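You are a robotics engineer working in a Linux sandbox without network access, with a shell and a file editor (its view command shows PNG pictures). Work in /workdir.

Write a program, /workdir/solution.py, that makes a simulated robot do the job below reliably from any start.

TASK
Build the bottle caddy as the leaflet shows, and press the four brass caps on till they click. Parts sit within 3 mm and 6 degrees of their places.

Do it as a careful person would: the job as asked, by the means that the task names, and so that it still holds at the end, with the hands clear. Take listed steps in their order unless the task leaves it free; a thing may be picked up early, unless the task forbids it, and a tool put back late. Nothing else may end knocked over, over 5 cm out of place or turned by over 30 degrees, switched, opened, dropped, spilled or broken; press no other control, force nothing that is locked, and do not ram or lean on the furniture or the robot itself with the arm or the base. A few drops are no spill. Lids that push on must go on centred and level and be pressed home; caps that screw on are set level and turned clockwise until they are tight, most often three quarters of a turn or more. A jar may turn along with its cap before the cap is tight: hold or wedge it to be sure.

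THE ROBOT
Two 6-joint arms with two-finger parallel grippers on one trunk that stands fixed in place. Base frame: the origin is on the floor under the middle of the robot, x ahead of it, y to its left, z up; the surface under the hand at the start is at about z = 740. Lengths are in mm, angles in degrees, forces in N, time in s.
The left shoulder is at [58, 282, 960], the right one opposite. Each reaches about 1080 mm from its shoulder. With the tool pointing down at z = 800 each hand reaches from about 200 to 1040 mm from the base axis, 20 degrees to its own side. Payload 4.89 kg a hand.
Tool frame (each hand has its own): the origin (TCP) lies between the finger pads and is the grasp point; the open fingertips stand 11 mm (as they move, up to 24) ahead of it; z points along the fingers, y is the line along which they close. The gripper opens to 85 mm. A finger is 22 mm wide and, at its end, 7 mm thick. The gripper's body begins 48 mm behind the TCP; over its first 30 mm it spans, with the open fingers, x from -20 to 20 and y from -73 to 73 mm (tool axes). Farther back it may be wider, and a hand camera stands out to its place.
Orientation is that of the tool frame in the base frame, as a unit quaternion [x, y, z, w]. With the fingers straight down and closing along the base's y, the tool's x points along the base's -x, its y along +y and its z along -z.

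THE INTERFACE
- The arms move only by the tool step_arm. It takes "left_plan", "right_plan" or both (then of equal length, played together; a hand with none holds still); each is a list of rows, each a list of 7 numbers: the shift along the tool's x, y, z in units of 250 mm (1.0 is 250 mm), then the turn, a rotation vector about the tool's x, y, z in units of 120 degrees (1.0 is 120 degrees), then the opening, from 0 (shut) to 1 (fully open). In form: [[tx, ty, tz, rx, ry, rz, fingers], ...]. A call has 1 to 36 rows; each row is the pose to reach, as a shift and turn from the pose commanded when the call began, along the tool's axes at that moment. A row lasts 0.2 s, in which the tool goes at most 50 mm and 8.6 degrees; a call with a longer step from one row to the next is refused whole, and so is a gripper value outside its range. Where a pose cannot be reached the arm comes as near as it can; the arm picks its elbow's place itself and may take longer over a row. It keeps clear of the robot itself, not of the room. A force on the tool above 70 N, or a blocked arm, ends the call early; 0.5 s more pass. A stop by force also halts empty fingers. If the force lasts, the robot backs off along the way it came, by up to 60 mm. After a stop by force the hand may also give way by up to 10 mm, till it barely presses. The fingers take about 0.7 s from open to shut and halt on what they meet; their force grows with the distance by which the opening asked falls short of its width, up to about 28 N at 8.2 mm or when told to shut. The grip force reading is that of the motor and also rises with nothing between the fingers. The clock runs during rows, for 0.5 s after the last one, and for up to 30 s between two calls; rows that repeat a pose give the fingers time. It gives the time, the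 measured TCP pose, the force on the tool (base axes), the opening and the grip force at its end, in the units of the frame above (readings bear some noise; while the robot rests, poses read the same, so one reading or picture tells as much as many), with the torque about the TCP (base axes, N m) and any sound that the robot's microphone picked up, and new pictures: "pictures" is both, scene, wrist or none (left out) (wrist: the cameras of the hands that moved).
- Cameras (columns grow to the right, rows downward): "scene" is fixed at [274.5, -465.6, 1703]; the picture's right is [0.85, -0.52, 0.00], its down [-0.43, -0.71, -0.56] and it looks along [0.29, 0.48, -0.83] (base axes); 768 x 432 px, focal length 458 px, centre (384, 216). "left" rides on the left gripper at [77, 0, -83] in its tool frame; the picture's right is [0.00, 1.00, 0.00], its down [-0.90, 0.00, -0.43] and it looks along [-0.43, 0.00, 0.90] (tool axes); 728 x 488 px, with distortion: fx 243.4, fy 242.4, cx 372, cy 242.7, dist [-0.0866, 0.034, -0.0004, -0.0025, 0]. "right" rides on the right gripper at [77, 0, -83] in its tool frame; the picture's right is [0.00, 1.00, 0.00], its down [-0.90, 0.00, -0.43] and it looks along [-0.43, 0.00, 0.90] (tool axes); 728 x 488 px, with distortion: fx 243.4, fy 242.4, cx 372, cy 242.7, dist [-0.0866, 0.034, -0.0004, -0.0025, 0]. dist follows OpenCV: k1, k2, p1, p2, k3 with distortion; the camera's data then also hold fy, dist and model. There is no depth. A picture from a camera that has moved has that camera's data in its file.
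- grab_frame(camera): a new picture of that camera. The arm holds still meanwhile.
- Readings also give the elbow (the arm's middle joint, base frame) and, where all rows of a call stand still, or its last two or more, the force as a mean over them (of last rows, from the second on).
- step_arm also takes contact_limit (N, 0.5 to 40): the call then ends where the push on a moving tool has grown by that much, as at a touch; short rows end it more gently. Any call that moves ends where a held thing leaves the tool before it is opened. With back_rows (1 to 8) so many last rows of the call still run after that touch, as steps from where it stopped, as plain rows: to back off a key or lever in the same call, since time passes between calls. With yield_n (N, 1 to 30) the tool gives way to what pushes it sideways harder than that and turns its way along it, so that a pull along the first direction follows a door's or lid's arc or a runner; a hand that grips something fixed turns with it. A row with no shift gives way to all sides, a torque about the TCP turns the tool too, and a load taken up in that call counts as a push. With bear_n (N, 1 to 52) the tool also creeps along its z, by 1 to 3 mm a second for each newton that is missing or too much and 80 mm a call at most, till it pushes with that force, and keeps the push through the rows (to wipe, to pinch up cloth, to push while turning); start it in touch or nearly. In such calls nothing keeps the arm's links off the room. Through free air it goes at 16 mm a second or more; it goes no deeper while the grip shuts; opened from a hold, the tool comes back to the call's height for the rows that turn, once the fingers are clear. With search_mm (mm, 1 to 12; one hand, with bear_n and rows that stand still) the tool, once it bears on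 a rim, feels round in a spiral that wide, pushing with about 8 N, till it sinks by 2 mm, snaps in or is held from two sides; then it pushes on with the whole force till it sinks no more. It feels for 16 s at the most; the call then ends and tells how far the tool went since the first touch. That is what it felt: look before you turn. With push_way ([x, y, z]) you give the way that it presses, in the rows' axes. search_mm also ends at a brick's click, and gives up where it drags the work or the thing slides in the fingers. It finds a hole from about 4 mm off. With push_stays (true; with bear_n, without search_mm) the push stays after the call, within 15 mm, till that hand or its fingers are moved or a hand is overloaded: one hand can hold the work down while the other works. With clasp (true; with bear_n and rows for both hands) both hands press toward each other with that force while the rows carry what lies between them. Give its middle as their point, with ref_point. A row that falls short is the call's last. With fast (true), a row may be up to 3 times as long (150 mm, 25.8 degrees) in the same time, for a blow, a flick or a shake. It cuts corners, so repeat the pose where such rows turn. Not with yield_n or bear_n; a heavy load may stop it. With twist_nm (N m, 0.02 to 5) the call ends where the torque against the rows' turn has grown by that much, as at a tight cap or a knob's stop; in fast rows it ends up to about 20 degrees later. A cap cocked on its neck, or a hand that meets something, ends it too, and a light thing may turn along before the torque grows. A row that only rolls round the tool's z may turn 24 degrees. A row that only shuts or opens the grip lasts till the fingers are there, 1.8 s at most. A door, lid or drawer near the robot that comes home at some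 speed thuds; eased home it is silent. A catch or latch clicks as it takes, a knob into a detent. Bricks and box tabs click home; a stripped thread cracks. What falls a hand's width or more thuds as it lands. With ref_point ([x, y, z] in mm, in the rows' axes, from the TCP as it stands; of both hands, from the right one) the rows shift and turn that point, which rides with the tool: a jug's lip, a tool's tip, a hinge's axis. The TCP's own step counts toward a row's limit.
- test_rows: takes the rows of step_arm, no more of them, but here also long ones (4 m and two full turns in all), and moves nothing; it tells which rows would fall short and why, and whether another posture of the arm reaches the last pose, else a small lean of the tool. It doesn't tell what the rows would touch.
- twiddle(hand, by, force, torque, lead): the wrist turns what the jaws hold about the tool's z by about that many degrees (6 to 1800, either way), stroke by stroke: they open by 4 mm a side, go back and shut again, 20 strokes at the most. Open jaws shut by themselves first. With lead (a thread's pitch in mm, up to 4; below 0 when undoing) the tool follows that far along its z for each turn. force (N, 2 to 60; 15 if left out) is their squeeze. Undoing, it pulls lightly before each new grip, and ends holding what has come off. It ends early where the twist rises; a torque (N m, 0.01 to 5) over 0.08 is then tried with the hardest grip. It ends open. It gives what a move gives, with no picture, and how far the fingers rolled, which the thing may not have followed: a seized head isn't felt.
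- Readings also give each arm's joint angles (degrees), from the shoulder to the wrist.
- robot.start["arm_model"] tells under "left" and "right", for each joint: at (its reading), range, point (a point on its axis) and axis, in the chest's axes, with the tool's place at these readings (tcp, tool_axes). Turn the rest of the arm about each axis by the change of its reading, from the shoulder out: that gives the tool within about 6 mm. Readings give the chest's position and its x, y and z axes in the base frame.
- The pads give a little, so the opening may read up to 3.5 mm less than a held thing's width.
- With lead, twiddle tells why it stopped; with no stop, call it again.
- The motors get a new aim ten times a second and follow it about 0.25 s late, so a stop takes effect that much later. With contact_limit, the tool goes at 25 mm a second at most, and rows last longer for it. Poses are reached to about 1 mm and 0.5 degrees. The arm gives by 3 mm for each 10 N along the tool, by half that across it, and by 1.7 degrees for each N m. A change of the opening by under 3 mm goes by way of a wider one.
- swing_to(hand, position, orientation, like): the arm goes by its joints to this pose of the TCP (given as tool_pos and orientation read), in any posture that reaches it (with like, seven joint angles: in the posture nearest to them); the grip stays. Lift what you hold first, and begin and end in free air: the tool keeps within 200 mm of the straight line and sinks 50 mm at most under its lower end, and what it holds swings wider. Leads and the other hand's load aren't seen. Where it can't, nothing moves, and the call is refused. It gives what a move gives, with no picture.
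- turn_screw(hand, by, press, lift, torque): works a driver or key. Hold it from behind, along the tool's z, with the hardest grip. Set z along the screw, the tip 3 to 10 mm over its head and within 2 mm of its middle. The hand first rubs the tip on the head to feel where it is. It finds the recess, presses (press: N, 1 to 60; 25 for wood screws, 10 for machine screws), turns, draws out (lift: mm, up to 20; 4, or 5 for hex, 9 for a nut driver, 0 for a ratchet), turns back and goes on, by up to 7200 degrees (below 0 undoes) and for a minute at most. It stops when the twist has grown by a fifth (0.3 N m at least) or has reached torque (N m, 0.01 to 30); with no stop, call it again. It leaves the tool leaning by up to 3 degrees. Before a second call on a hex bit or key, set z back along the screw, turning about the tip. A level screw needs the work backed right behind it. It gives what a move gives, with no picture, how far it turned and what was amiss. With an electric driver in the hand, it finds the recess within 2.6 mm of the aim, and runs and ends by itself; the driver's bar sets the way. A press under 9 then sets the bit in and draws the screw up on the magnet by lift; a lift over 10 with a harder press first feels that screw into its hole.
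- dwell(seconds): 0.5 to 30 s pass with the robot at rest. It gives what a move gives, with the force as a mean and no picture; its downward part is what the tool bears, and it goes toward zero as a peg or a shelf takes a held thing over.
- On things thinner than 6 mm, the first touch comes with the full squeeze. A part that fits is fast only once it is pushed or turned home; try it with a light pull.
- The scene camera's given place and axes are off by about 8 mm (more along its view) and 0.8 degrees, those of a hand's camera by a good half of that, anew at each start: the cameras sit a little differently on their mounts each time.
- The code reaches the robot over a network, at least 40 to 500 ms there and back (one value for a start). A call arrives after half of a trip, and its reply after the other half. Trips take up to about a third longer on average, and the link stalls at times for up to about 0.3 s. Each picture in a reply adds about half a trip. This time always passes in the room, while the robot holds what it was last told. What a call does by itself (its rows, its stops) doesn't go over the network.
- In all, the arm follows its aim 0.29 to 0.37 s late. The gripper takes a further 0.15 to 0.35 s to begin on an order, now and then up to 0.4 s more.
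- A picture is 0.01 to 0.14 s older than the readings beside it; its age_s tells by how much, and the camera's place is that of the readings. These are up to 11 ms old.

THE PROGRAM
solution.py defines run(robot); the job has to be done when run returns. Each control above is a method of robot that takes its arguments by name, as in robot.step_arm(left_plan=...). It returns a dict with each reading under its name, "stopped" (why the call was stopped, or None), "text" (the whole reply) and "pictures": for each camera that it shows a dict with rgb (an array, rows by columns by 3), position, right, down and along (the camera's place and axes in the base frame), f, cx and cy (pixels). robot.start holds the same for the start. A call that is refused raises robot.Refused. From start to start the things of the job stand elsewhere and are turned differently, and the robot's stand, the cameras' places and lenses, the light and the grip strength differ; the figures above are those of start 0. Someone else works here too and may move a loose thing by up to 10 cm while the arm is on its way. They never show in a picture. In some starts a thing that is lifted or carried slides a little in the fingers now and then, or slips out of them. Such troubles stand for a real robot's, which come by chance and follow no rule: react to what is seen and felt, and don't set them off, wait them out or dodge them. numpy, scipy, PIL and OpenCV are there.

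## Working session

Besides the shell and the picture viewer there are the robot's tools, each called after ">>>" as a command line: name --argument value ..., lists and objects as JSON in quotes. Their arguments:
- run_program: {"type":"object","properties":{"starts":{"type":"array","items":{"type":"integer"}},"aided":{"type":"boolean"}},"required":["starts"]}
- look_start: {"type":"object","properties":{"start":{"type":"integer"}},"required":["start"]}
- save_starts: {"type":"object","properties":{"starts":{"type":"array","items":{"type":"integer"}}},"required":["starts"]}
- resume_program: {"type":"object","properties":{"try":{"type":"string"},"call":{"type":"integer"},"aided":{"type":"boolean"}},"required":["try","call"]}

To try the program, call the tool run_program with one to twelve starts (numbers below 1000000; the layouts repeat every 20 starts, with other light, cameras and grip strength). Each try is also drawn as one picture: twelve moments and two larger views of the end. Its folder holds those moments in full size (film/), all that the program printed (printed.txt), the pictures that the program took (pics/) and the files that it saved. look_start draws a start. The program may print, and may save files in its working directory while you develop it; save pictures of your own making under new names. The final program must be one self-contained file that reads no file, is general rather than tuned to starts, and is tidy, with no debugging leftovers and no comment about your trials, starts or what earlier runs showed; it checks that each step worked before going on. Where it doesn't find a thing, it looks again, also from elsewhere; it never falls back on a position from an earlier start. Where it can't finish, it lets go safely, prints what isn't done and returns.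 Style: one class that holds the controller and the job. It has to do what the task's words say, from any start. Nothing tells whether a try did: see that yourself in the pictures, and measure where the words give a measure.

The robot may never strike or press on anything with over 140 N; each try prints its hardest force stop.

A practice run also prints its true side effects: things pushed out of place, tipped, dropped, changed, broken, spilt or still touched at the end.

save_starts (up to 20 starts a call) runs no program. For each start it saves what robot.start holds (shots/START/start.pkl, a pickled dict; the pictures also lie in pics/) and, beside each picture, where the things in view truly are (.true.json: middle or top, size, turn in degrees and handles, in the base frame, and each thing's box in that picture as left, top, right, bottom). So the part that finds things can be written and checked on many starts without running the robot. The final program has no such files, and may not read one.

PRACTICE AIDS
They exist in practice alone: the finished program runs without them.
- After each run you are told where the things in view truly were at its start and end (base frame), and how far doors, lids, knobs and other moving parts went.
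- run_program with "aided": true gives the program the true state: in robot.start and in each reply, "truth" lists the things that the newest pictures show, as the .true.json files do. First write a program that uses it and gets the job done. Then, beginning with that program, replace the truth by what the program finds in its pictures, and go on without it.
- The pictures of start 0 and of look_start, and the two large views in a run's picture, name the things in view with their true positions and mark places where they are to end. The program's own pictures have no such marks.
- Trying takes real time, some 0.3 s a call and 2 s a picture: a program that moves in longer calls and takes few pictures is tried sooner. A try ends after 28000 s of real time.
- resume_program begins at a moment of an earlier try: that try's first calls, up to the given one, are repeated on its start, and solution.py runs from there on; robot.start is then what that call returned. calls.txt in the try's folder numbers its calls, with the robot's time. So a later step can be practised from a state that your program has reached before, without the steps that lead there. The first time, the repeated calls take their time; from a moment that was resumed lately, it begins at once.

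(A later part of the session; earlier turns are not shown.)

```bash
cd /workdir && ls src scratch | head -150 && wc src/*.py && ls runs | tail -15
```

```text
scratch:
a.png
b.png
c.png
cam.py
drops.py
e1.py
e2.py
e3.py
e4.py
ed.py
exp1.py
fit0.py
fit1.py
fit2.py
leaf.png
lib0.py
log.sh
m1.txt
m2.txt
m_scene_0.png
m_scene_1.png
m_scene_2.png
m_scene_3.png
meas.py
mock.py
mock0.txt
mock1.txt
mock10.txt
mock11.txt
mock12.txt
mock13.txt
mock14.txt
mock15.txt
mock16.txt
mock17.txt
mock18.txt
mock19.txt
mock2.txt
mock3.txt
mock4.txt
mock5.txt
mock6.txt
mock7.txt
mock8.txt
mock9.txt
mockall.sh
mockd0.txt
mockd1.txt
mockd10.txt
mockd11.txt
mockd12.txt
mockd13.txt
mockd14.txt
mockd15.txt
mockd16.txt
mockd17.txt
mockd18.txt
mockd19.txt
mockd2.txt
mockd20.txt
mockd21.txt
mockd22.txt
mockd23.txt
mockd24.txt
mockd25.txt
mockd26.txt
mockd27.txt
mockd29.txt
mockd3.txt
mockd30.txt
mockd31.txt
mockd33.txt
mockd34.txt
mockd35.txt
mockd4.txt
mockd5.txt
mockd6.txt
mockd7.txt
mockd8.txt
mockd9.txt
mont.py
notes.py
notes.sh
o0.txt
o1.txt
o2.txt
o3.txt
o4.txt
off.py
resume.py
src_v1
src_v2
src_v3
src_v4
src_v5
src_v6
src_v7
src_v8
stats.py
t1.py
t10.py
t11.py
t12.py
t13.py
t14.py
t15.py
t16.py
t17.py
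t18.py
t19.py
t2.py
t20.py
t21.py
t22.py
t23.py
t24.py
t3.py
t30.py
t31.py
t32.py
t33.py
t34.py
t35.py
t35.sh
t36.py
t37.py
t38.py
t4.py
t40.py
t41.py
t42.py
t43.py
t44.py
t5.py
t6.py
t7.py
t8.py
t9.py
traced0.pkl
traced1.pkl
u1.py
u2.py
u3.py
u4.py
u5.py
u6.py
u7.py
u8.py

   352   1885  14081 src/a_geometry.py
   139   1174   8131 src/b2_design.py
   213   1470  12207 src/b3_stray.py
   284   2091  15469 src/b_vision.py
   289   1837  16493 src/c_motion.py
   785   5158  45016 src/d_job.py
    53    191   3535 src/dev_drop.py
   154    629  10427 src/dev_log.py
     6      7     93 src/z_run.py
  2275  14442 125452 total
014_start117
015_start111
016_start111
017_start120
017_start122
017_start124
017_start126
017_start128
017_start129
017_start131
017_start133
017_start135
017_start136
017_start138
017_start139
```

```bash
cd /workdir && sed -n 1,330p src/d_job.py
```

```text
    # ------------------------------------------------------------ finding

    def look_down(self, hand, spots):
        self.take_turn(hand)
        return [self.look(hand) for x, y in spots
                if any(self.travel(hand, self.within_reach(hand, hand_pose((x, y, z), pitch=-20))) for z in (1020, 1080))]

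    def survey(self, shift=(0, 0)):
        return [view for hand in HANDS for view in self.look_down(hand, np.add(SURVEY[hand], shift))]

    def searches(self, thing, views):
        """Views with the area to search in them: those given, else some from above the place
        where a thing was, and then views of the whole table from ever other places."""
        if views:
            yield views, WORK_AREA
        else:
            x, y, _ = thing.pose[:3, 3]
            spots = [(x + 30, y - 140), (x + 190, y), (x + 30, y + 140)]
            yield self.look_down("left" if y > 40 else "right", spots), ((x - 260, x + 260), (y - 260, y + 260))
        for shift in ((-60, 70), (50, -80), (0, 0)):
            yield self.survey(shift), WORK_AREA

    def sightings(self, thing, views, area):
        """The poses at which the views show such a thing, other than the known ones; the clearest first."""
        others, form, results = self.obstacles(), self.whole(thing), []
        variants = [pose((x, 0, 0), yaw) for x in (0, -37, 37) for yaw in (0, 180)] if thing.kind == "rack" else [pose()]
        for rank, guess in enumerate([thing.pose] + candidates(thing.kind, views, area, others)):
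            if thing.kind != "leaflet" and abs(yaw_of(inverse(thing.pose) @ guess)) > 90:
                guess = guess @ pose(yaw=180)
            near = clearest(views, placed(guess, thing.form.skin), others, 2 if self.calibrated else 1)
            for variant in variants:
                found = fit(near, form, guess @ variant, (7, 7, 0.3 if self.calibrated else 5, 0, 0, 2.5), others)
                if found.support > SEEN and found.count > 15:
                    results.append((found.support - 0.03 * rank, raised(found.pose, guess[2, 3] - found.pose[2, 3])))
        poses = []
        for _, matrix in sorted(results, key=lambda result: -result[0]):
            if gap(placed(matrix, thing.form.skin), others) > -4:
                poses.append(matrix)
                others = others + bodies_of(thing.form, matrix)
        return poses

    def find(self, things, views=()):
        """Looks on the table for those of some things that are lost, until all are found."""
        lost = [thing for thing in things if thing.lost]
        for views, area in self.searches(lost[0], views) if lost else ():
            for kind in dict.fromkeys(thing.kind for thing in lost):
                alike = [thing for thing in lost if thing.kind == kind]
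                for thing, matrix in zip(alike, self.sightings(alike[0], views, area)):
                    self.put(thing, matrix)
            lost = [thing for thing in lost if thing.lost]
            if not lost:
                return
        if lost:
            raise RuntimeError("not found: " + ", ".join(thing.kind for thing in lost))

    def calibration_views(self, hand):
        side, centre = SIDE[hand], self.base.pose[:3, 3]
        x, y, _ = centre - self.shoulder[hand]
        ahead = np.degrees(np.arctan2(y, x))
        views = []
        for yaw, pitch, across, distance in ((0, -15, 150, 220), (0, 25, 0, 190), (0, -15, -150, 220), (0, -38, 0, 180),
                                             (-90, -38, 0, 180), (-90, 0, 0, 110), (90, 0, 0, 110), (90, -38, 0, 180),
                                             (160, -10, 0, 150)):
            tool = hand_pose(centre, ahead + side * yaw, pitch) @ pose((-45, side * across, -distance))
            for lift in range(0, 150, 30):
                tried = self.within_reach(hand, raised(tool, lift), 10)
                if self.room(hand, tried, self.obstacles()) >= 35 and self.travel(hand, tried):
                    views.append(self.look(hand))
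                    break
        return views

    def calibrate_camera(self, hand):
        """Finds how a camera sits on its hand. Returns the views that it took."""
        for _ in range(3):
            self.find([self.base])
            self.take_turn(hand)
            views = self.calibration_views(hand)
            found = calibrate(views, self.base.pose, self.obstacles(self.base)) if len(views) > 4 else None
            if found and min(found.supports) > 0.35 and np.median(found.supports) > 0.6:
                self.mount[hand], self.base.pose = found.mount, found.pose
                return views
            self.lose(self.base)
        raise RuntimeError(f"the {hand} camera could not be calibrated")

    def turn_posts(self, views):
        """Finds which way the grooves of the posts face; they are all packed alike."""
        posts, merits = self.of_kind("post"), np.zeros(4)
        for post in posts:
            others = self.obstacles(post)
            near = clearest(views, placed(post.pose, post.form.skin), others, 3)
            merits += [fit(near, post.form, post.pose @ turn, (2, 2, 0.5, 0.5, 0.5, 2), others).support
                       for turn in HANDLING["post"].turns]
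        for post in posts:
            post.pose = post.pose @ HANDLING["post"].turns[merits.argmax()]

    def take_stock(self):
        """Finds all things and calibrates both cameras. The table reaches at least as far as the things do."""
        views = self.survey()
        self.find(self.furniture.values(), views)
        views += self.calibrate_camera("right") + self.calibrate_camera("left")
        self.calibrated = True
        for view in views:
            view.camera = view.tool @ self.mount[view.hand]
        for thing in (self.furniture[kind] for kind in ("leaflet", "rack", "stand")):
            near = clearest(views, placed(thing.pose, thing.form.skin), self.obstacles(*self.group(thing)), 3)
            if self.measure(thing, near, (6, 6, 0, 0, 0, 1)).support < SURE and thing.kind in STOCK:
                self.lose(thing)
        self.find(self.furniture.values(), views)
        self.turn_posts(views)
        self.find(self.parts, views)
        self.table = solid(np.concatenate([placed(thing.pose, thing.form.skin) for thing in self.things]))

    # ------------------------------------------------------------ finding again

    def look_around(self, point, rise):
        """Views of a spot from all sides."""
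        views = []
        for hand in HANDS:
            self.take_turn(hand)
            for azimuth, slope in ((35, 0.57), (90, 0.73), (145, 0.57), (-90, 0.13)):
                tools = [self.within_reach(hand, looking_at(point, SIDE[hand] * azimuth, slope * rise, rise + more))
                         for more in (0, 50, 100)]
                if any(self.room(hand, tool, self.obstacles()) > 30 and self.travel(hand, tool, 85) for tool in tools):
                    views.append(self.look(hand))
        return views

    def vacant(self, part, holder):
        """The places for a part, on the base or in its store, that no other part takes up."""
        places = SEATS[part.kind] if holder is self.base else [
            place for kind, place in STOCK[holder.kind] if HANDLING[kind].thickness == HANDLING[part.kind].thickness]
        taken = [(inverse(holder.pose) @ other.pose)[:3, 3] for other in self.parts if other.holder is holder and other is not part]
        return [place for place in places if all(length(place[:3, 3] - point) > 25 for point in taken)]

    def homes(self, part):
        holders = filter(None, (self.base, self.furniture.get(HANDLING[part.kind].store)))
        return [(holder, place) for holder in holders for place in self.vacant(part, holder)]

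    def trace(self, part, views, *guesses):
        """The fit of a lost part that some views bear out best: at a guess, in a vacant place, or lying anyhow.
        The leaflet's drawings look like parts, so it is screened off."""
        screen = (SHAPES["leaflet"], self.furniture["leaflet"].pose @ pose((-12, 0, 0)))
        known = compound([(thing.form, thing.pose) for thing in self.known()] + [screen])
        fits = [close_fit(views, part.form, holder.pose @ place @ way, (3, 1.5, 1, 1.5, 0.5, 1), known.solids)
                for (holder, place), way in product(self.homes(part), POSTURES.get(part.kind, [pose()]))]
        fits += [best_fit(views, part.form, [guess], known.solids) for guess in guesses]
        fits += (stray_caps if part.kind == "cap" else stray_wood)(views, part.form, known)
        return surest(fits)

    def take_in(self, part):
        """Notes what a part that was found again stands in, and whether it is built in; a cap has to have clicked."""
        how, clicked, part.seat = HANDLING[part.kind], part.seat is not None, None
        for holder, place in self.homes(part):
            misses = [np.abs(offset(holder.pose @ place @ turn, part.pose)) for turn in how.turns]
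            if any((miss < (20, 5, how.entry + 4, 16, 5, 16)).all() for miss in misses):
                part.holder = holder
                seat, miss = min(((place @ turn, miss) for turn, miss in zip(how.symmetry, misses)), key=lambda pair: pair[1][5])
                if holder is self.base and miss[5] < 16 and self.sits_in(part, seat) and (clicked or part.kind != "cap"):
                    part.seat = seat

    def has_risen(self, part, views):
        """Whether a post has been drawn out of its hole by a side that rubbed in its groove; if so, that is noted."""
        if part.kind != "post" or part.seat is None:
            return False
        seated, risen = (fit(views, part.form, raised(self.base.pose @ part.seat, height), (spread, spread, 1, 0.7, 0.7, spread),
                             self.obstacles(part)) for height, spread in ((0, 2), (TENON, 3)))
        if risen.count > 60 and risen.support > max(SURE, seated.support + 0.15):
            part.pose, part.seat = risen.pose, None
        return part.seat is None

    def check_neighbours(self, part, views):
        """Gives up as lost the parts that the views of a fallen one no longer show in their places."""
        for other in self.known(part, *self.furniture.values()):
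            points, others = placed(other.pose, other.form.skin), self.obstacles(other)
            if gap(points, bodies_of(part.form, part.pose), 100) < 100:
                near, ways = clearest(views, points, others, 3), LEANS if other.kind == "divider" else [pose()]
                found = surest(fit(near, other.form, other.pose @ way, (2, 2, 1, 1.5, 1, 1), others) for way in ways)
                if not self.has_risen(other, near) and found.count > 60 and found.support < GONE:
                    self.lose(other)

    def locate(self, part):
        """Finds a part that has fallen or been moved, near where it was or ever farther off, and makes sure from close by."""
        last = part.pose[:2, 3]
        for x, y in [last] + sorted(SEARCH, key=lambda spot: length(spot - last)):
            found = self.trace(part, self.look_around(np.array([x, y, TABLE + 30]), 300))
            if found.support > SEEN:
                self.put(part, found.pose)
                views = self.look_around(placed(part.pose, part.form.middle), 190)
                self.lose(part)
                found = self.trace(part, views, found.pose)
                if found.support > SURE:
                    self.put(part, rested(part.kind, found.pose))
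                    self.take_in(part)
                    self.check_neighbours(part, views)
                    return
        raise LookupError(f"a {part.kind} is nowhere on the table")

    # ------------------------------------------------------------ measuring

    def measure(self, thing, views, spread, point=(0, 0, 0), widen=1):
        """Refines a thing's pose from some views; the fit that it returns tells whether the thing was seen.
        spread holds about a point of the thing, and is widened by a factor if the fit is poor."""
        form, others, pivot = self.whole(thing), self.obstacles(*self.group(thing)), thing.pose @ pose(point)
        found = fit(views, form, thing.pose, spread, others, pivot)
        if found.support < 0.7 and widen > 1:
            wider = fit(views, form, thing.pose, np.multiply(spread, widen), others, pivot)
            found = wider if wider.support > found.support + 0.1 else found
        crowded = len(self.group(thing)) > 1 or thing.holder is self.furniture["rack"]
        found.seen = found.support > (GONE if crowded else SEEN)
        if found.seen:
            self.put(thing, found.pose)
        return found

    def measure_base(self, views):
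        return self.measure(self.base, views, (2, 2, 0, 0, 0, 1), widen=4)

    def post_watcher(self, hand, goal, height):
        """Brings the free hand to where its camera sees best how the other one's load comes down from a height to a goal."""
        part, watcher, choices = self.load[hand], OTHER[hand], []
        stops = (raised(goal, height), goal)
        points = np.concatenate([placed(stop, part.form.skin[::len(part.form.skin) // 60 + 1]) for stop in stops])
        tools = [stop @ inverse(part.grip) for stop in stops]
        above, below = (bodies_of(gripper_shape(round(self.width[hand])), tool) for tool in tools)
        screens, bodies = self.obstacles() + above, self.surroundings(watcher) + above + below
        for azimuth, rise in product(range(30, 151, 20), (120, 220)):
            tool = looking_at(points.mean(0), SIDE[watcher] * azimuth, 300, rise)
            if self.spare_reach(watcher, tool) > 10 and self.room(watcher, tool, bodies) > 30:
                eye = (tool @ MOUNT)[:3, 3]
                facing = abs(tools[0][:3, 1] @ unit(eye - points.mean(0)))
                choices.append(((0.3 + facing) * (1 - hidden(eye, points, screens, -1).mean()), tool))
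        return any(self.travel(watcher, tool, 85) for _, tool in sorted(choices, key=lambda choice: -choice[0])[:4])

    def measure_grip(self, views, part, tool, widen, slide):
        """Where a part sits between the pads, if it has slid down by about so much; they leave it three
        ways to move. The wider the search, the more of its edges have to bear the result out."""
        bare = [SimpleNamespace(**{**vars(view), "hands": view.fingers}) for view in views]
        guess = tool @ pose(-slide * unit(tool[2, :3] * (1, 0, 1))) @ part.grip
        spread = np.array([2.0 * widen, 0.2, 2.0 * widen, 0.2, 2.0 * widen, 0.2])
        found = fit(bare, part.form, guess, spread, self.obstacles(), tool)
        found.support *= min(1, found.count / (12 if widen == 1 else 80)) * (depth_of(part.form, inverse(found.pose) @ tool) > 3)
        return found

    def update_grip(self, hand, own_view=None, tolerance=1.0, felt=0.0):
        """Follows the load if it has slid; felt is the slide that an early touch suggests.
        The hand's own camera sees the load edge on, and counts for little."""
        part, views = self.load[hand], [own_view or self.look(hand), self.look(OTHER[hand])]
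        views[0] = SimpleNamespace(**{**vars(views[0]), "weight": 0.03})
        tool, depth = self.tool[hand], depth_of(part.form, inverse(part.grip))
        found = surest(self.measure_grip(views, part, tool, 1, slide) for slide in ((0, felt) if 3 < felt < depth - 12 else (0,)))
        if found.support < 0.8:
            wider = surest(self.measure_grip(views, part, tool, 4, slide) for slide in np.arange(0, np.clip(depth, 1, 40), 12))
            found = wider if wider.support > max(SURE, found.support + 0.1) else found
        grip = inverse(tool) @ found.pose
        change = offset(np.eye(4), grip @ inverse(part.grip))
        if found.support > SEEN and max(np.abs(change[[0, 2, 4]]) / (1.0, 1.5, 0.8)) > tolerance:
            part.grip, part.pose = grip, found.pose

    def entry(self, kind):
        """The height over its seat at which a part meets its guides; a post that comes after the sides has to pass them."""
        late = kind == "post" and any(side.seat is not None for side in self.of_kind("long side"))
        return POST_HEIGHT if late else HANDLING[kind].entry

    def anchors(self, kind, seat):
        """The built parts that a part is to slide into or onto, each with the point of it that counts."""
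        if kind == "handle":
            return [(divider, (0, 0, 77)) for divider in self.of_kind("divider")]
        if kind in ("divider", "post"):
            return []
        posts = sorted(self.of_kind("post"), key=lambda post: length(post.seat[:2, 3] - seat[:2, 3]))
        height = POST_HEIGHT if "side" in kind else DOWEL_TOP
        return [(post, (0, 0, height)) for post in posts[:1 if kind == "cap" else 2]]

    def goal_for(self, kind, seat):
        """A seat's pose in the room, moved to suit the way that its anchors really stand."""
        goal, anchors = self.base.pose @ seat, self.anchors(kind, seat)
        if not anchors:
            return goal
        meant = np.array([placed(self.base.pose @ thing.seat, point) for thing, point in anchors])
        real = np.array([placed(thing.pose, point) for thing, point in anchors])
        headings = [np.angle(complex(*(points[-1] - points[0])[:2]), deg=True) for points in (meant, real)]
        return shifted(goal, (real - meant).mean(0) * (1, 1, 0)) @ pose(yaw=wrapped(headings[1] - headings[0]))

    def misfit(self, part, goal):
        """How far a part is from a goal at its middle, and how far too high at its highest corner."""
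        errors = placed(part.pose, part.form.corners) - placed(goal, part.form.corners)
        return length(errors.mean(0)), errors[:, 2].max()

    def sits_in(self, part, seat):
        distance, rise = self.misfit(part, self.base.pose @ seat)
        return distance < 2.8 and rise < 3.3

    # ------------------------------------------------------------ planning

    def cost_at(self, hand, tool, opening, bodies, lift):
        """How awkward it is to bring the hand to a pose and away from it; infinite if it cannot be done."""
        tilt, points = tilt_of(tool @ DOWN), gripper_shape(opening).skin
        if tilt > MOST_TILT + 8 or placed(tool, points)[:, 2].min() < TABLE + 0.5:
            return np.inf
        ways = (raised, backed) if tilt > 5 else (raised,)
        spare = min(self.spare_reach(hand, way(tool, distance)) for way in ways for distance in (0, lift))
        if spare < 2:
            return np.inf
        room = min(25, self.arm_room(hand, tool, bodies) - 4)
        for distance, way in product((0, 30, 70), ways):
            room = gap(placed(way(tool, distance), points), bodies, room) if room >= 0.5 else 0
        if room < 0.5:
            return np.inf
        tries = sum(other == hand and length(offset(before, tool)) < 8 for other, before in self.tried)
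        return (self.posture(hand, tool).turn / 90) ** 2 + 20 / spare + 25 / room + 8 * tries

    def best_opening(self, hand, tool, thickness, bodies, lift):
        """The cost of a pose with the fingers well open or, in a tight spot, barely; and that opening."""
        wide, narrow = opening_for(thickness), opening_for(thickness, 5)
        cost = self.cost_at(hand, tool, wide, bodies, lift)
        return (cost, wide) if cost < 6 else min((cost, wide), (6 + self.cost_at(hand, tool, narrow, bodies, lift), narrow))

    def holds(self, part, place, grasps, bodies=None, hands=HANDS):
        """The ways to take hold of a part at a place by some grasps."""
        bodies = self.obstacles(part) if bodies is None else bodies
        for grasp, hand in product(grasps, hands):
            lift = depth_of(part.form, grasp.pose) + 15
            cost, opening = self.best_opening(hand, place @ grasp.pose, grasp.thickness, bodies, lift)
            if cost < np.inf:
                yield SimpleNamespace(part=part, hand=hand, grasp=grasp, opening=opening, cost=cost + grasp.cost)

    def plan(self, holds, goal, turns, lift):
        """The handiest of some holds for bringing a part to a pose, in one of some turns; or None."""
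        costs, plans = {}, []
        for hold in holds:
            bodies = self.obstacles(hold.part)
```

```bash
cd /workdir && sed -n 330,790p src/d_job.py
```

```text
            bodies = self.obstacles(hold.part)
            for turn in turns:
                tool = goal @ turn @ hold.grasp.pose
                key = (hold.hand, *(tool[:3].round(1) + 0.0).flat)
                costs[key] = costs.get(key) or self.best_opening(hold.hand, tool, hold.grasp.thickness, bodies, lift)
                plans.append(SimpleNamespace(hold=hold, turn=turn, goal=goal @ turn, opening=costs[key][1],
                                             cost=hold.cost + costs[key][0], giver=None))
        return cheapest(plans)

    def plan_seat(self, part, place, seat):
        how = HANDLING[part.kind]
        return self.plan(self.holds(part, levelled(place), how.grasps), self.base.pose @ seat, how.symmetry, how.entry + 15)

    def later_cost(self, part, place):
        """How awkward it is to pick a part up from a place on the table once the caddy stands."""
        bodies = bodies_of(SHAPES["finished caddy"], self.base.pose)
        bodies += [body for thing in self.furniture.values() for body in bodies_of(thing.form, thing.pose)]
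        least = np.inf
        for hold in self.holds(part, levelled(place), HANDLING[part.kind].grasps, bodies):
            least = min(least, hold.cost)
            if least < AWKWARD:
                break
        return least

    def free_places(self, part):
        """Where a part can be left: vacant places of its store, else on the table. Those come
        first that lie midway between the arms, have room around them and were not tried in vain."""
        store, bodies = self.furniture.get(HANDLING[part.kind].store), self.obstacles(part)
        if store:
            places = [(store.pose @ place, 0) for place in self.vacant(part, store)]
        else:
            places = [pose((x, y, TABLE), yaw) for x in range(360, 760, 25) for y in range(-400, 400, 25)
                      for yaw in ((0,) if part.kind == "cap" else (0, 90, 45, 135))]
            places = [(place, gap(placed(place, part.form.skin), bodies, 100)) for place in places
                      if encloses(self.table, placed(raised(place, 1), part.form.corners))]

        def drawback(place, room):
            tries = sum(length(place[:2, 3] - tool[:2, 3]) < 18 for _, tool in self.tried)
            return length(place[:2, 3] - (500, 0)) - 2 * room + 100 * max(0, tries - 1)

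        for place, room in sorted(places, key=lambda each: drawback(*each)):
            if store or room > 30 and self.later_cost(part, place) < AWKWARD:
                yield place

    def plan_down(self, hold, places, stance):
        """The plan for leaving a part in a stance, at the first of some places that suits a hold; or None."""
        turns = [turn @ stance for turn in HANDLING[hold.part.kind].turns]
        return next(filter(None, (self.plan([hold], place, turns, 50) for place in places)), None)

    def plan_hand_over(self, giver, grasps, places):
        """The plan for the other hand to take a part from a hold, by one of some grasps, and to put it down; or None."""
        part, taker, bodies = giver.part, OTHER[giver.hand], self.obstacles(giver.part)
        for grasp in (grasp for grasp in grasps if can_meet(giver.grasp, grasp)):
            frame = meeting_frame(**{giver.hand: giver.grasp.pose, taker: grasp.pose})
            for meeting in (each @ inverse(frame) for each in MEETINGS):
                holds = [*self.holds(part, meeting, [giver.grasp], bodies, [giver.hand]),
                         *self.holds(part, meeting, [grasp], bodies, [taker])]
                if len(holds) == 2:
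                    plan = self.plan_down(holds[1], places, pose())
                    if plan:
                        plan.giver, plan.meeting, plan.cost = giver, meeting, plan.cost + giver.cost + holds[0].cost
                        return plan
                    break
        return None

    def plan_relay(self, part, holds, seat=None):
        """How to bring a part to a free place, with one hand or by way of both; with a seat, to a place from
        which a hand can take it there. holds gives the holds of the part that also suit some stances."""
        places = list(islice((place for place in self.free_places(part) if seat is None or self.plan_seat(part, place, seat)), 24))
        for stance in STANCES.get(part.kind, [pose()]):
            plans = (self.plan_down(hold, places, stance) for hold in islice(holds((stance, 0)), 80))
            plan = cheapest(islice(filter(None, plans), 16))
            if plan:
                return plan
        givers = list(islice(holds(), 60))
        for grasps in (HANDLING[part.kind].grasps, pinches(part.kind, (pose(), 0))):
            plan = cheapest(islice(filter(None, (self.plan_hand_over(giver, grasps, places) for giver in givers)), 6))
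            if plan:
                return plan
        return None

    # ------------------------------------------------------------ handling

    def grasp_pose(self, hold):
        """The hand's pose for a hold; a part that leans in its holder is taken as if it stood straight under the hand."""
        part, grasp = hold.part, hold.grasp.pose
        if self.astray(part):
            return part.pose @ grasp
        return pose(placed(part.pose, grasp[:3, 3]), yaw_of(part.pose)) @ pose(-grasp[:3, 3]) @ grasp

    def beside(self, hand, tool, across, back=0):
        """Poses to either side of a pose."""
        return [self.within_reach(hand, tool @ pose((0, side * across, -back))) for side in (-1, 1)]

    def sight(self, hold):
        """Comes down over a part and measures it from two places."""
        hand, part, views = hold.hand, hold.part, []
        spread = (3, 3, 0.5, 1, 0.3, 2) if part.holder else (3, 3, 0.5, 0, 0, 0 if part.kind == "cap" else 2)
        point = (0, 0, part.form.corners[:, 2].max())
        if self.astray(part):
            spread, point = (1, 1, 1, 0.3, 0.3, 0.3), part.form.middle
        for across, height in ((70 if part.holder is self.furniture["rack"] else 0, 70), (0, 15)):
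            nearest = backed(self.grasp_pose(hold), depth_of(part.form, hold.grasp.pose) + 15)
            tool = backed(nearest, height)
            self.go(hand, *self.beside(hand, tool, across), self.within_reach(hand, raised(tool, 30)), nearest, opening=hold.opening)
            views.append(self.look(hand))
            found = self.measure(part, views, spread, point, widen=3)
            if not found.seen and (len(views) == 2 or found.count > 15):
                for thing in filter(None, (part.holder, part)):
                    self.lose(thing)
                raise RuntimeError(f"the {part.kind} is not where it was")

    def close_on(self, hand, tool, hover):
        """Brings the open hand along its fingers to a pose and shuts it there; where
        that draws the hand aside, it follows. Tells whether it got there."""
        self.settle(hand, backed(tool, hover))
        blocked = self.move(hand, backed(self.aim[hand], -hover), contact_limit=5)
        short = offset(self.tool[hand], tool)[2]
        if blocked and short > 3:
            return False
        if blocked or abs(short) > 1:
            self.move(hand, backed(self.aim[hand], 1.5 if blocked else -short), contact_limit=5)
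        before = self.tool[hand]
        self.grip(hand, 0)
        drawn = offset(before, self.tool[hand])[1]
        if abs(drawn) > 1:
            self.move(hand, self.aim[hand] @ pose((0, drawn, 0)))
        return True

    def take_hold(self, hold):
        """Grips a part. Returns its pose in the hand."""
        hand, part, grasp = hold.hand, hold.part, hold.grasp
        reached = self.close_on(hand, self.grasp_pose(hold), max(22, depth_of(part.form, grasp.pose) + 5))
        if not reached or abs(self.width[hand] - grasp.thickness + 0.7) > 2.5:
            self.release(hand, hold.opening)
            if part.grip is None:
                self.lose(part)
            raise RuntimeError(f"the fingers did not get hold of the {part.kind}")
        return nudge(offset(self.tool[hand], part.pose @ grasp.pose) * (1, 0, 1, 0, 1, 0)) @ inverse(grasp.pose)

    def take_load(self, hold, grip):
        part = hold.part
        self.load[hold.hand], part.grip, part.span, part.holder, part.seat = part, grip, hold.grasp.thickness, None, None

    def pick(self, hold, lift=None):
        hand, part = hold.hand, hold.part
        lift = lift or max(35, (self.entry(part.kind) + 12) * (part.holder is self.base))
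        self.tried.append((hand, self.grasp_pose(hold)))
        self.take_turn(hand)
        self.sight(hold)
        self.take_load(hold, self.take_hold(hold))
        self.move(hand, raised(self.aim[hand], lift), step=12)

    def release(self, hand, opening):
        """Lets go, at first only by a crack so that the part comes to rest upright, and withdraws."""
        if self.load[hand]:
            self.unload(self.load[hand])
        self.play(hand, [self.aim[hand]] * 6, self.width[hand] + 3.5)
        self.grip(hand, opening)
        self.move(hand, backed(self.aim[hand], 70), step=20)

    def hand_over(self, plan):
        """Passes a part from one hand to the other in the air."""
        giver, hold, part = plan.giver.hand, plan.hold, plan.hold.part
        self.tried.append((hold.hand, plan.meeting @ hold.grasp.pose))
        self.go(giver, plan.meeting @ inverse(part.grip))
        self.post_watcher(giver, plan.meeting, 0)
        self.update_grip(giver)
        self.go(hold.hand, backed(self.grasp_pose(hold), depth_of(part.form, hold.grasp.pose) + 40), opening=hold.opening)
        self.update_grip(giver)
        grip = self.take_hold(hold)
        self.release(giver, opening_for(part.span))
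        self.take_load(hold, grip)
        self.park(giver)

    def aim_at(self, hand, seat):
        """Carries the load to its seat, and measures the caddy and the grip on the way down."""
        part, entry = self.load[hand], self.entry(self.load[hand].kind)
        anchors, views = self.anchors(part.kind, seat), []
        for across, height, tolerance in ((70, 70, 4), (0, 22, 1)):
            tool = raised(self.goal_for(part.kind, seat), entry + height) @ inverse(part.grip)
            choices = sorted(self.beside(hand, tool, across), reverse=bool(anchors),
                             key=lambda choice: length(choice[:2, 3] - self.base.pose[:2, 3]))
            self.go(hand, *choices, self.within_reach(hand, raised(tool, 15)))
            views.append(self.look(hand))
            found = self.measure_base(views)
            gone, risen = [self.base] if found.count > 100 and not found.seen else [], []
            for thing, point in anchors:
                found = self.measure(thing, views, (1, 1, 0.05, 0.7, 0.7, 1), point)
                if len(views) == 2 and found.count > 60 and part.kind not in ("short rail", "cap"):
                    risen += [thing] if self.has_risen(thing, views) else []
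                    gone += [thing] if thing.seat is not None and found.support < GONE else []
            if gone or risen:
                self.move(hand, self.within_reach(hand, raised(self.aim[hand], 100)))
                for thing in gone[:1]:
                    self.lose(thing)
                raise RuntimeError(f"the {(gone + risen)[0].kind} is not where it was")
            goal = self.goal_for(part.kind, seat)
            self.post_watcher(hand, goal, entry + 22)
            self.update_grip(hand, views[-1], tolerance)
        return goal

    def height_over(self, hand, goal):
        return self.load[hand].pose[2, 3] - goal[2, 3]

    def lower(self, hand, goal, height, speed, push=4):
        """Lowers the load toward a height over its goal. Tells whether a push stopped it."""
        drop = self.height_over(hand, goal) - height
        return drop > 0 and bool(self.move(hand, raised(self.aim[hand], -drop), step=speed / 5, contact_limit=push))

    def wiggle(self, hand, radius):
        """Presses lightly and goes round in small circles. Returns the push that is left."""
        centre = raised(self.aim[hand], min(0, self.tool[hand][2, 3] - 1.5 - self.aim[hand][2, 3]))
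        angles = np.linspace(0, 3.5 * np.pi, 21) if radius else []
        circles = [shifted(centre, radius * min(1, 0.3 + a / 4) * np.array([np.cos(a), np.sin(a), 0])) for a in angles]
        self.play(hand, circles + [centre] * 4)
        return self.force[hand][2]

    def rock_in(self, hand, goal, aside):
        """Sets a short rail between the long ones, one end after the other, each drawn clear of its shoulder."""
        stops = [shifted(goal @ pose((along, 0, height), pitch=pitch), 3 * np.asarray(aside)) @ inverse(self.load[hand].grip)
                 for along, height, pitch in ((-2.5, 12, 2.2), (-2.5, 7.5, 2.2), (2.5, 7.5, 2.2), (2.5, 3.5, 0))]
        if not self.move(hand, *stops, step=1.2, turn=0.7, contact_limit=8):
            self.move(hand, raised(goal, 3) @ inverse(self.load[hand].grip), step=2)

    def slide_in(self, hand, goal, entry, aside):
        """Lowers the load until it rests at its goal, or on a rim that wiggling does not clear. Once
        it is in its guides it is kept a little aside, away from the parts that it has to pass."""
        self.play(hand, [self.aim[hand]] * 3)
        free = self.force[hand][2]
        for _ in range(7):
            if not self.lower(hand, goal, entry - 5, 6) and self.force[hand][2] - free < 2:
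                if length(aside) and self.load[hand].kind == "short rail":
                    self.rock_in(hand, goal, aside)
                elif length(aside):
                    self.move(hand, shifted(self.aim[hand], aside))
                aside = (0, 0, 0)
                if not self.lower(hand, goal, 3, 15):
                    self.lower(hand, goal, -6, 6)
            if self.clicked or self.height_over(hand, goal) < 1.5:
                return
            if all(self.wiggle(hand, radius) - free > 1.5 or self.clicked for radius in (0, 1.5, 2.8)):
                return

    def insert(self, hand, goal, entry, aside=(0, 0, 0), click=False):
        """Brings the load down to its goal; where it meets a rim, it is lifted and tried a little aside.
        If it stops just short a second time, that is put down to the grip, which is known less well."""
        part, height, allowed = self.load[hand], entry, 3
        self.clicked = False
        for along, across in ((0, 0), (0, 0), (0, 1.2), (0, -1.2), (1.5, 0), (-1.5, 0)):
            self.settle(hand, raised(goal @ pose((along, across, 0)), height + 3) @ inverse(part.grip))
            self.slide_in(hand, goal, height, aside)
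            for push in (7, 10) if click else ():
                if not self.clicked and self.height_over(hand, goal) < 5:
                    self.lower(hand, goal, -8, 4, push)
            if not self.clicked and abs(self.height_over(hand, goal)) > 2.2:
                self.update_grip(hand, felt=self.height_over(hand, goal))
            rise = self.misfit(part, goal)[1]
            if self.clicked if click else rise < allowed:
                return
            allowed = np.clip(entry - 2.5, 3, 5.5) if entry else 8
            height = entry if click or rise > entry - 12 else rise + 2
            self.move(hand, raised(self.aim[hand], max(4, height + 6 - self.height_over(hand, goal))))
        self.move(hand, raised(self.aim[hand], entry + 12 - self.height_over(hand, goal)), step=10)
        raise RuntimeError(f"the {part.kind} did not go in")

    def put_down(self, plan):
        """Leaves the load at the free place of a plan."""
        hand, part = plan.hold.hand, plan.hold.part
        store = HANDLING[part.kind].store
        if plan.giver:
            self.hand_over(plan)
        self.tried.append((hand, plan.goal @ plan.hold.grasp.pose))
        self.go(hand, self.within_reach(hand, raised(plan.goal, STORE_DEPTH[store] + 45) @ inverse(part.grip)))
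        self.post_watcher(hand, plan.goal, STORE_DEPTH[store] + 45)
        self.update_grip(hand)
        self.insert(hand, plan.goal, STORE_DEPTH[store])
        self.release(hand, plan.opening)
        part.pose, part.holder = rested(part.kind, plan.goal), self.furniture.get(store)

    def let_go(self, hand):
        """Lowers the load until it touches something, and leaves it there."""
        part = self.load[hand]
        self.move(hand, raised(self.aim[hand], TABLE - placed(part.pose, part.form.corners)[:, 2].min()), contact_limit=5)
        self.release(hand, opening_for(part.span))

    def empty_hands(self):
        """Puts down what a hand still holds, to be looked at and gripped afresh, and opens a hand that lost its load."""
        for hand in HANDS:
            part = self.load[hand]
            if part:
                self.take_turn(hand)
                hold = SimpleNamespace(part=part, hand=hand, grasp=grasp_of(inverse(part.grip), part.span, 0), cost=0)
                plan = self.plan_relay(part, lambda *stances: [hold])
                if plan:
                    self.put_down(plan)
                else:
                    self.let_go(hand)
                self.lose(part)
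            elif self.opening[hand] == 0:
                self.release(hand, 20)

    # ------------------------------------------------------------ the job

    def relay(self, part, seat=None, limit=np.inf):
        """Moves a part to a free place; with a seat, to one from which a hand can take it there.
        The way to the part may be awkward up to a limit. Tells whether it could."""
        place = part.pose if self.astray(part) else levelled(part.pose)
        floor = placed(place, part.form.corners)[:, 2].min()

        def holds(*stances):
            grasps = HANDLING[part.kind].grasps + pinches(part.kind, (place, floor), *stances)
            return (hold for hold in self.holds(part, place, grasps) if hold.cost - hold.grasp.cost < limit)

        plan = self.plan_relay(part, holds, seat)
        if plan:
            self.pick(plan.giver or plan.hold)
            self.put_down(plan)
        return plan is not None

    def recover(self):
        """Sees to it that the hands are empty, and that every part is known and stands as it should."""
        self.empty_hands()
        self.find(self.furniture.values())
        for _ in range(12):
            lost = [part for part in self.parts if part.lost]
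            astray = [part for part in self.parts if self.astray(part)]
            if lost:
                self.locate(lost[0])
            elif not astray:
                return
            else:
                moved = next(filter(self.relay, astray), None)
                if moved is None:
                    raise RuntimeError(f"no hand can pick up the fallen {astray[0].kind}")
                self.lose(moved)
        raise RuntimeError("the parts do not stay where they are put")

    def make_room(self):
        """Moves parts away from the base while they can still be got at."""
        for part in self.parts:
            cost = 0 if part.holder else self.later_cost(part, part.pose)
            if cost > AWKWARD:
                self.relay(part, limit=cost - 6)

    def stands_at(self, part, seat):
        return part.holder is self.base and length((self.base.pose @ seat - part.pose)[:2, 3]) < 25

    def choose(self, kind, seat):
        """The handiest plan for a seat. A part that is there already, but sits badly, goes first."""
        parts = [part for part in self.of_kind(kind) if part.seat is None]
        parts = [part for part in parts if self.stands_at(part, seat)] or [part for part in parts if part.holder is not self.base] or parts
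        for last_try in (False, True):
            plan = cheapest(filter(None, (self.plan_seat(part, part.pose, seat) for part in parts)))
            if plan:
                return plan
            if last_try or not any(self.relay(part, seat) for part in parts):
                raise RuntimeError(f"no hand can bring a {kind} to its place")

    def straighten(self, divider):
        """Sets a divider upright if it leans in its groove."""
        hold = cheapest(self.holds(divider, self.base.pose @ divider.seat, HANDLING["divider"].grasps))
        for _ in range(3) if hold else ():
            hand, goal = hold.hand, self.base.pose @ divider.seat
            self.take_turn(hand)
            self.go(hand, self.within_reach(hand, raised(goal @ hold.grasp.pose, 90)))
            views, others = [self.look(hand)], self.obstacles(divider)
            found = surest(fit(views, divider.form, goal @ lean, (1, 0.5, 0.3, 2, 0.3, 0.5), others) for lean in LEANS)
            if tilt_of(found.pose) < 2 or found.support < SEEN:
                break
            self.grip(hand, 55)
            self.close_on(hand, goal @ hold.grasp.pose, 45)
            self.release(hand, hold.opening)
            divider.pose = goal

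    def sits_well(self, hand, part):
        """Looks at a part that has been let go: with the watching hand, and if need be from two more sides."""
        views, place = [self.look(OTHER[hand])], inverse(self.base.pose) @ part.pose
        for tool in [None] + self.beside(hand, self.aim[hand], 90, 30):
            if tool is not None:
                self.take_turn(hand)
                if not self.travel(hand, tool):
                    continue
                views.append(self.look(hand))
            self.measure_base(views)
            part.pose, top = self.base.pose @ place, (0, 0, part.form.corners[:, 2].max())
            if self.measure(part, views, (1.5, 1.0, 2, 1.2, 1.2, 0.7), top, widen=4).seen and self.sits_in(part, part.seat):
                return True
        return False

    def install(self, kind, seat):
        """Brings a part to a seat and checks that it sits there; a cap does once it has clicked.
        A post or divider that stands there askew is only eased up and set down again."""
        for divider in self.of_kind("divider") if kind == "handle" else ():
            self.straighten(divider)
        plan = self.choose(kind, seat)
        hand, part, seat = plan.hold.hand, plan.hold.part, seat @ plan.turn
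        if kind in POSTURES and self.stands_at(part, seat) and self.misfit(part, self.base.pose @ seat)[0] < 20:
            self.pick(plan.hold, lift=2)
            goal, entry = self.base.pose @ seat, HANDLING[kind].entry
            self.post_watcher(hand, goal, entry)
        else:
            self.pick(plan.hold)
            goal, entry = self.aim_at(hand, seat), self.entry(kind)
        outward = unit((goal[:3, 3] - self.base.pose[:3, 3]) * (1, 1, 0))
        aside = 0.8 * outward if "side" in kind or "rail" in kind else (0, 0, 0)
        self.insert(hand, goal, entry, aside, click=kind == "cap")
        self.release(hand, plan.opening)
        part.pose, part.holder, part.seat = goal, self.base, seat
        if not (self.clicked if kind == "cap" else self.sits_well(hand, part)):
            part.seat = None
            self.lose(part)
            raise RuntimeError(f"the {kind} does not sit well")

    def open_seats(self):
        """The seats that are still to be filled, in the leaflet's order; within a step, the far ones first."""
        filled = [part.seat[:3, 3] for part in self.parts if part.seat is not None and not part.lost]
        return [(kind, seat) for kind, seats in SEATS.items()
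                for seat in sorted(seats, key=lambda seat: -length((self.base.pose @ seat)[:3, 3] - self.shoulder["right"]))
                if all(length(seat[:3, 3] - point) > 1 for point in filled)]

    def advance(self):
        """Fills the next seat."""
        self.recover()
        self.make_room()
        for kind, seat in self.open_seats()[:1]:
            self.install(kind, seat)

    def persist(self, step, *arguments):
        """Does a step, and begins it anew where it went wrong. Tells whether it got done."""
        for _ in range(6):
            try:
                step(*arguments)
                return True
            except (RuntimeError, self.robot.Refused) as trouble:
                print(f"Trouble: {trouble}.")
            except LookupError as trouble:
                print(f"Giving up: {trouble}.")
                break
        return False

    def build(self):
        """Takes the leaflet's steps in their order, as far as they succeed."""
        going = self.persist(self.take_stock)
        for _ in range(2 * len(self.parts)):
            going = going and self.open_seats() and self.persist(self.advance)

    def finish(self):
        """Lets go, takes the hands away and tells what is not done."""
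        self.persist(self.empty_hands)
        for hand in HANDS:
            if self.load[hand]:
                self.persist(self.let_go, hand)
            self.persist(self.park, hand)
        left = [kind for kind, _ in self.open_seats()]
        print("Not done, still to be fitted: " + ", ".join(left) if left else "The caddy is built and all four caps clicked.")
```

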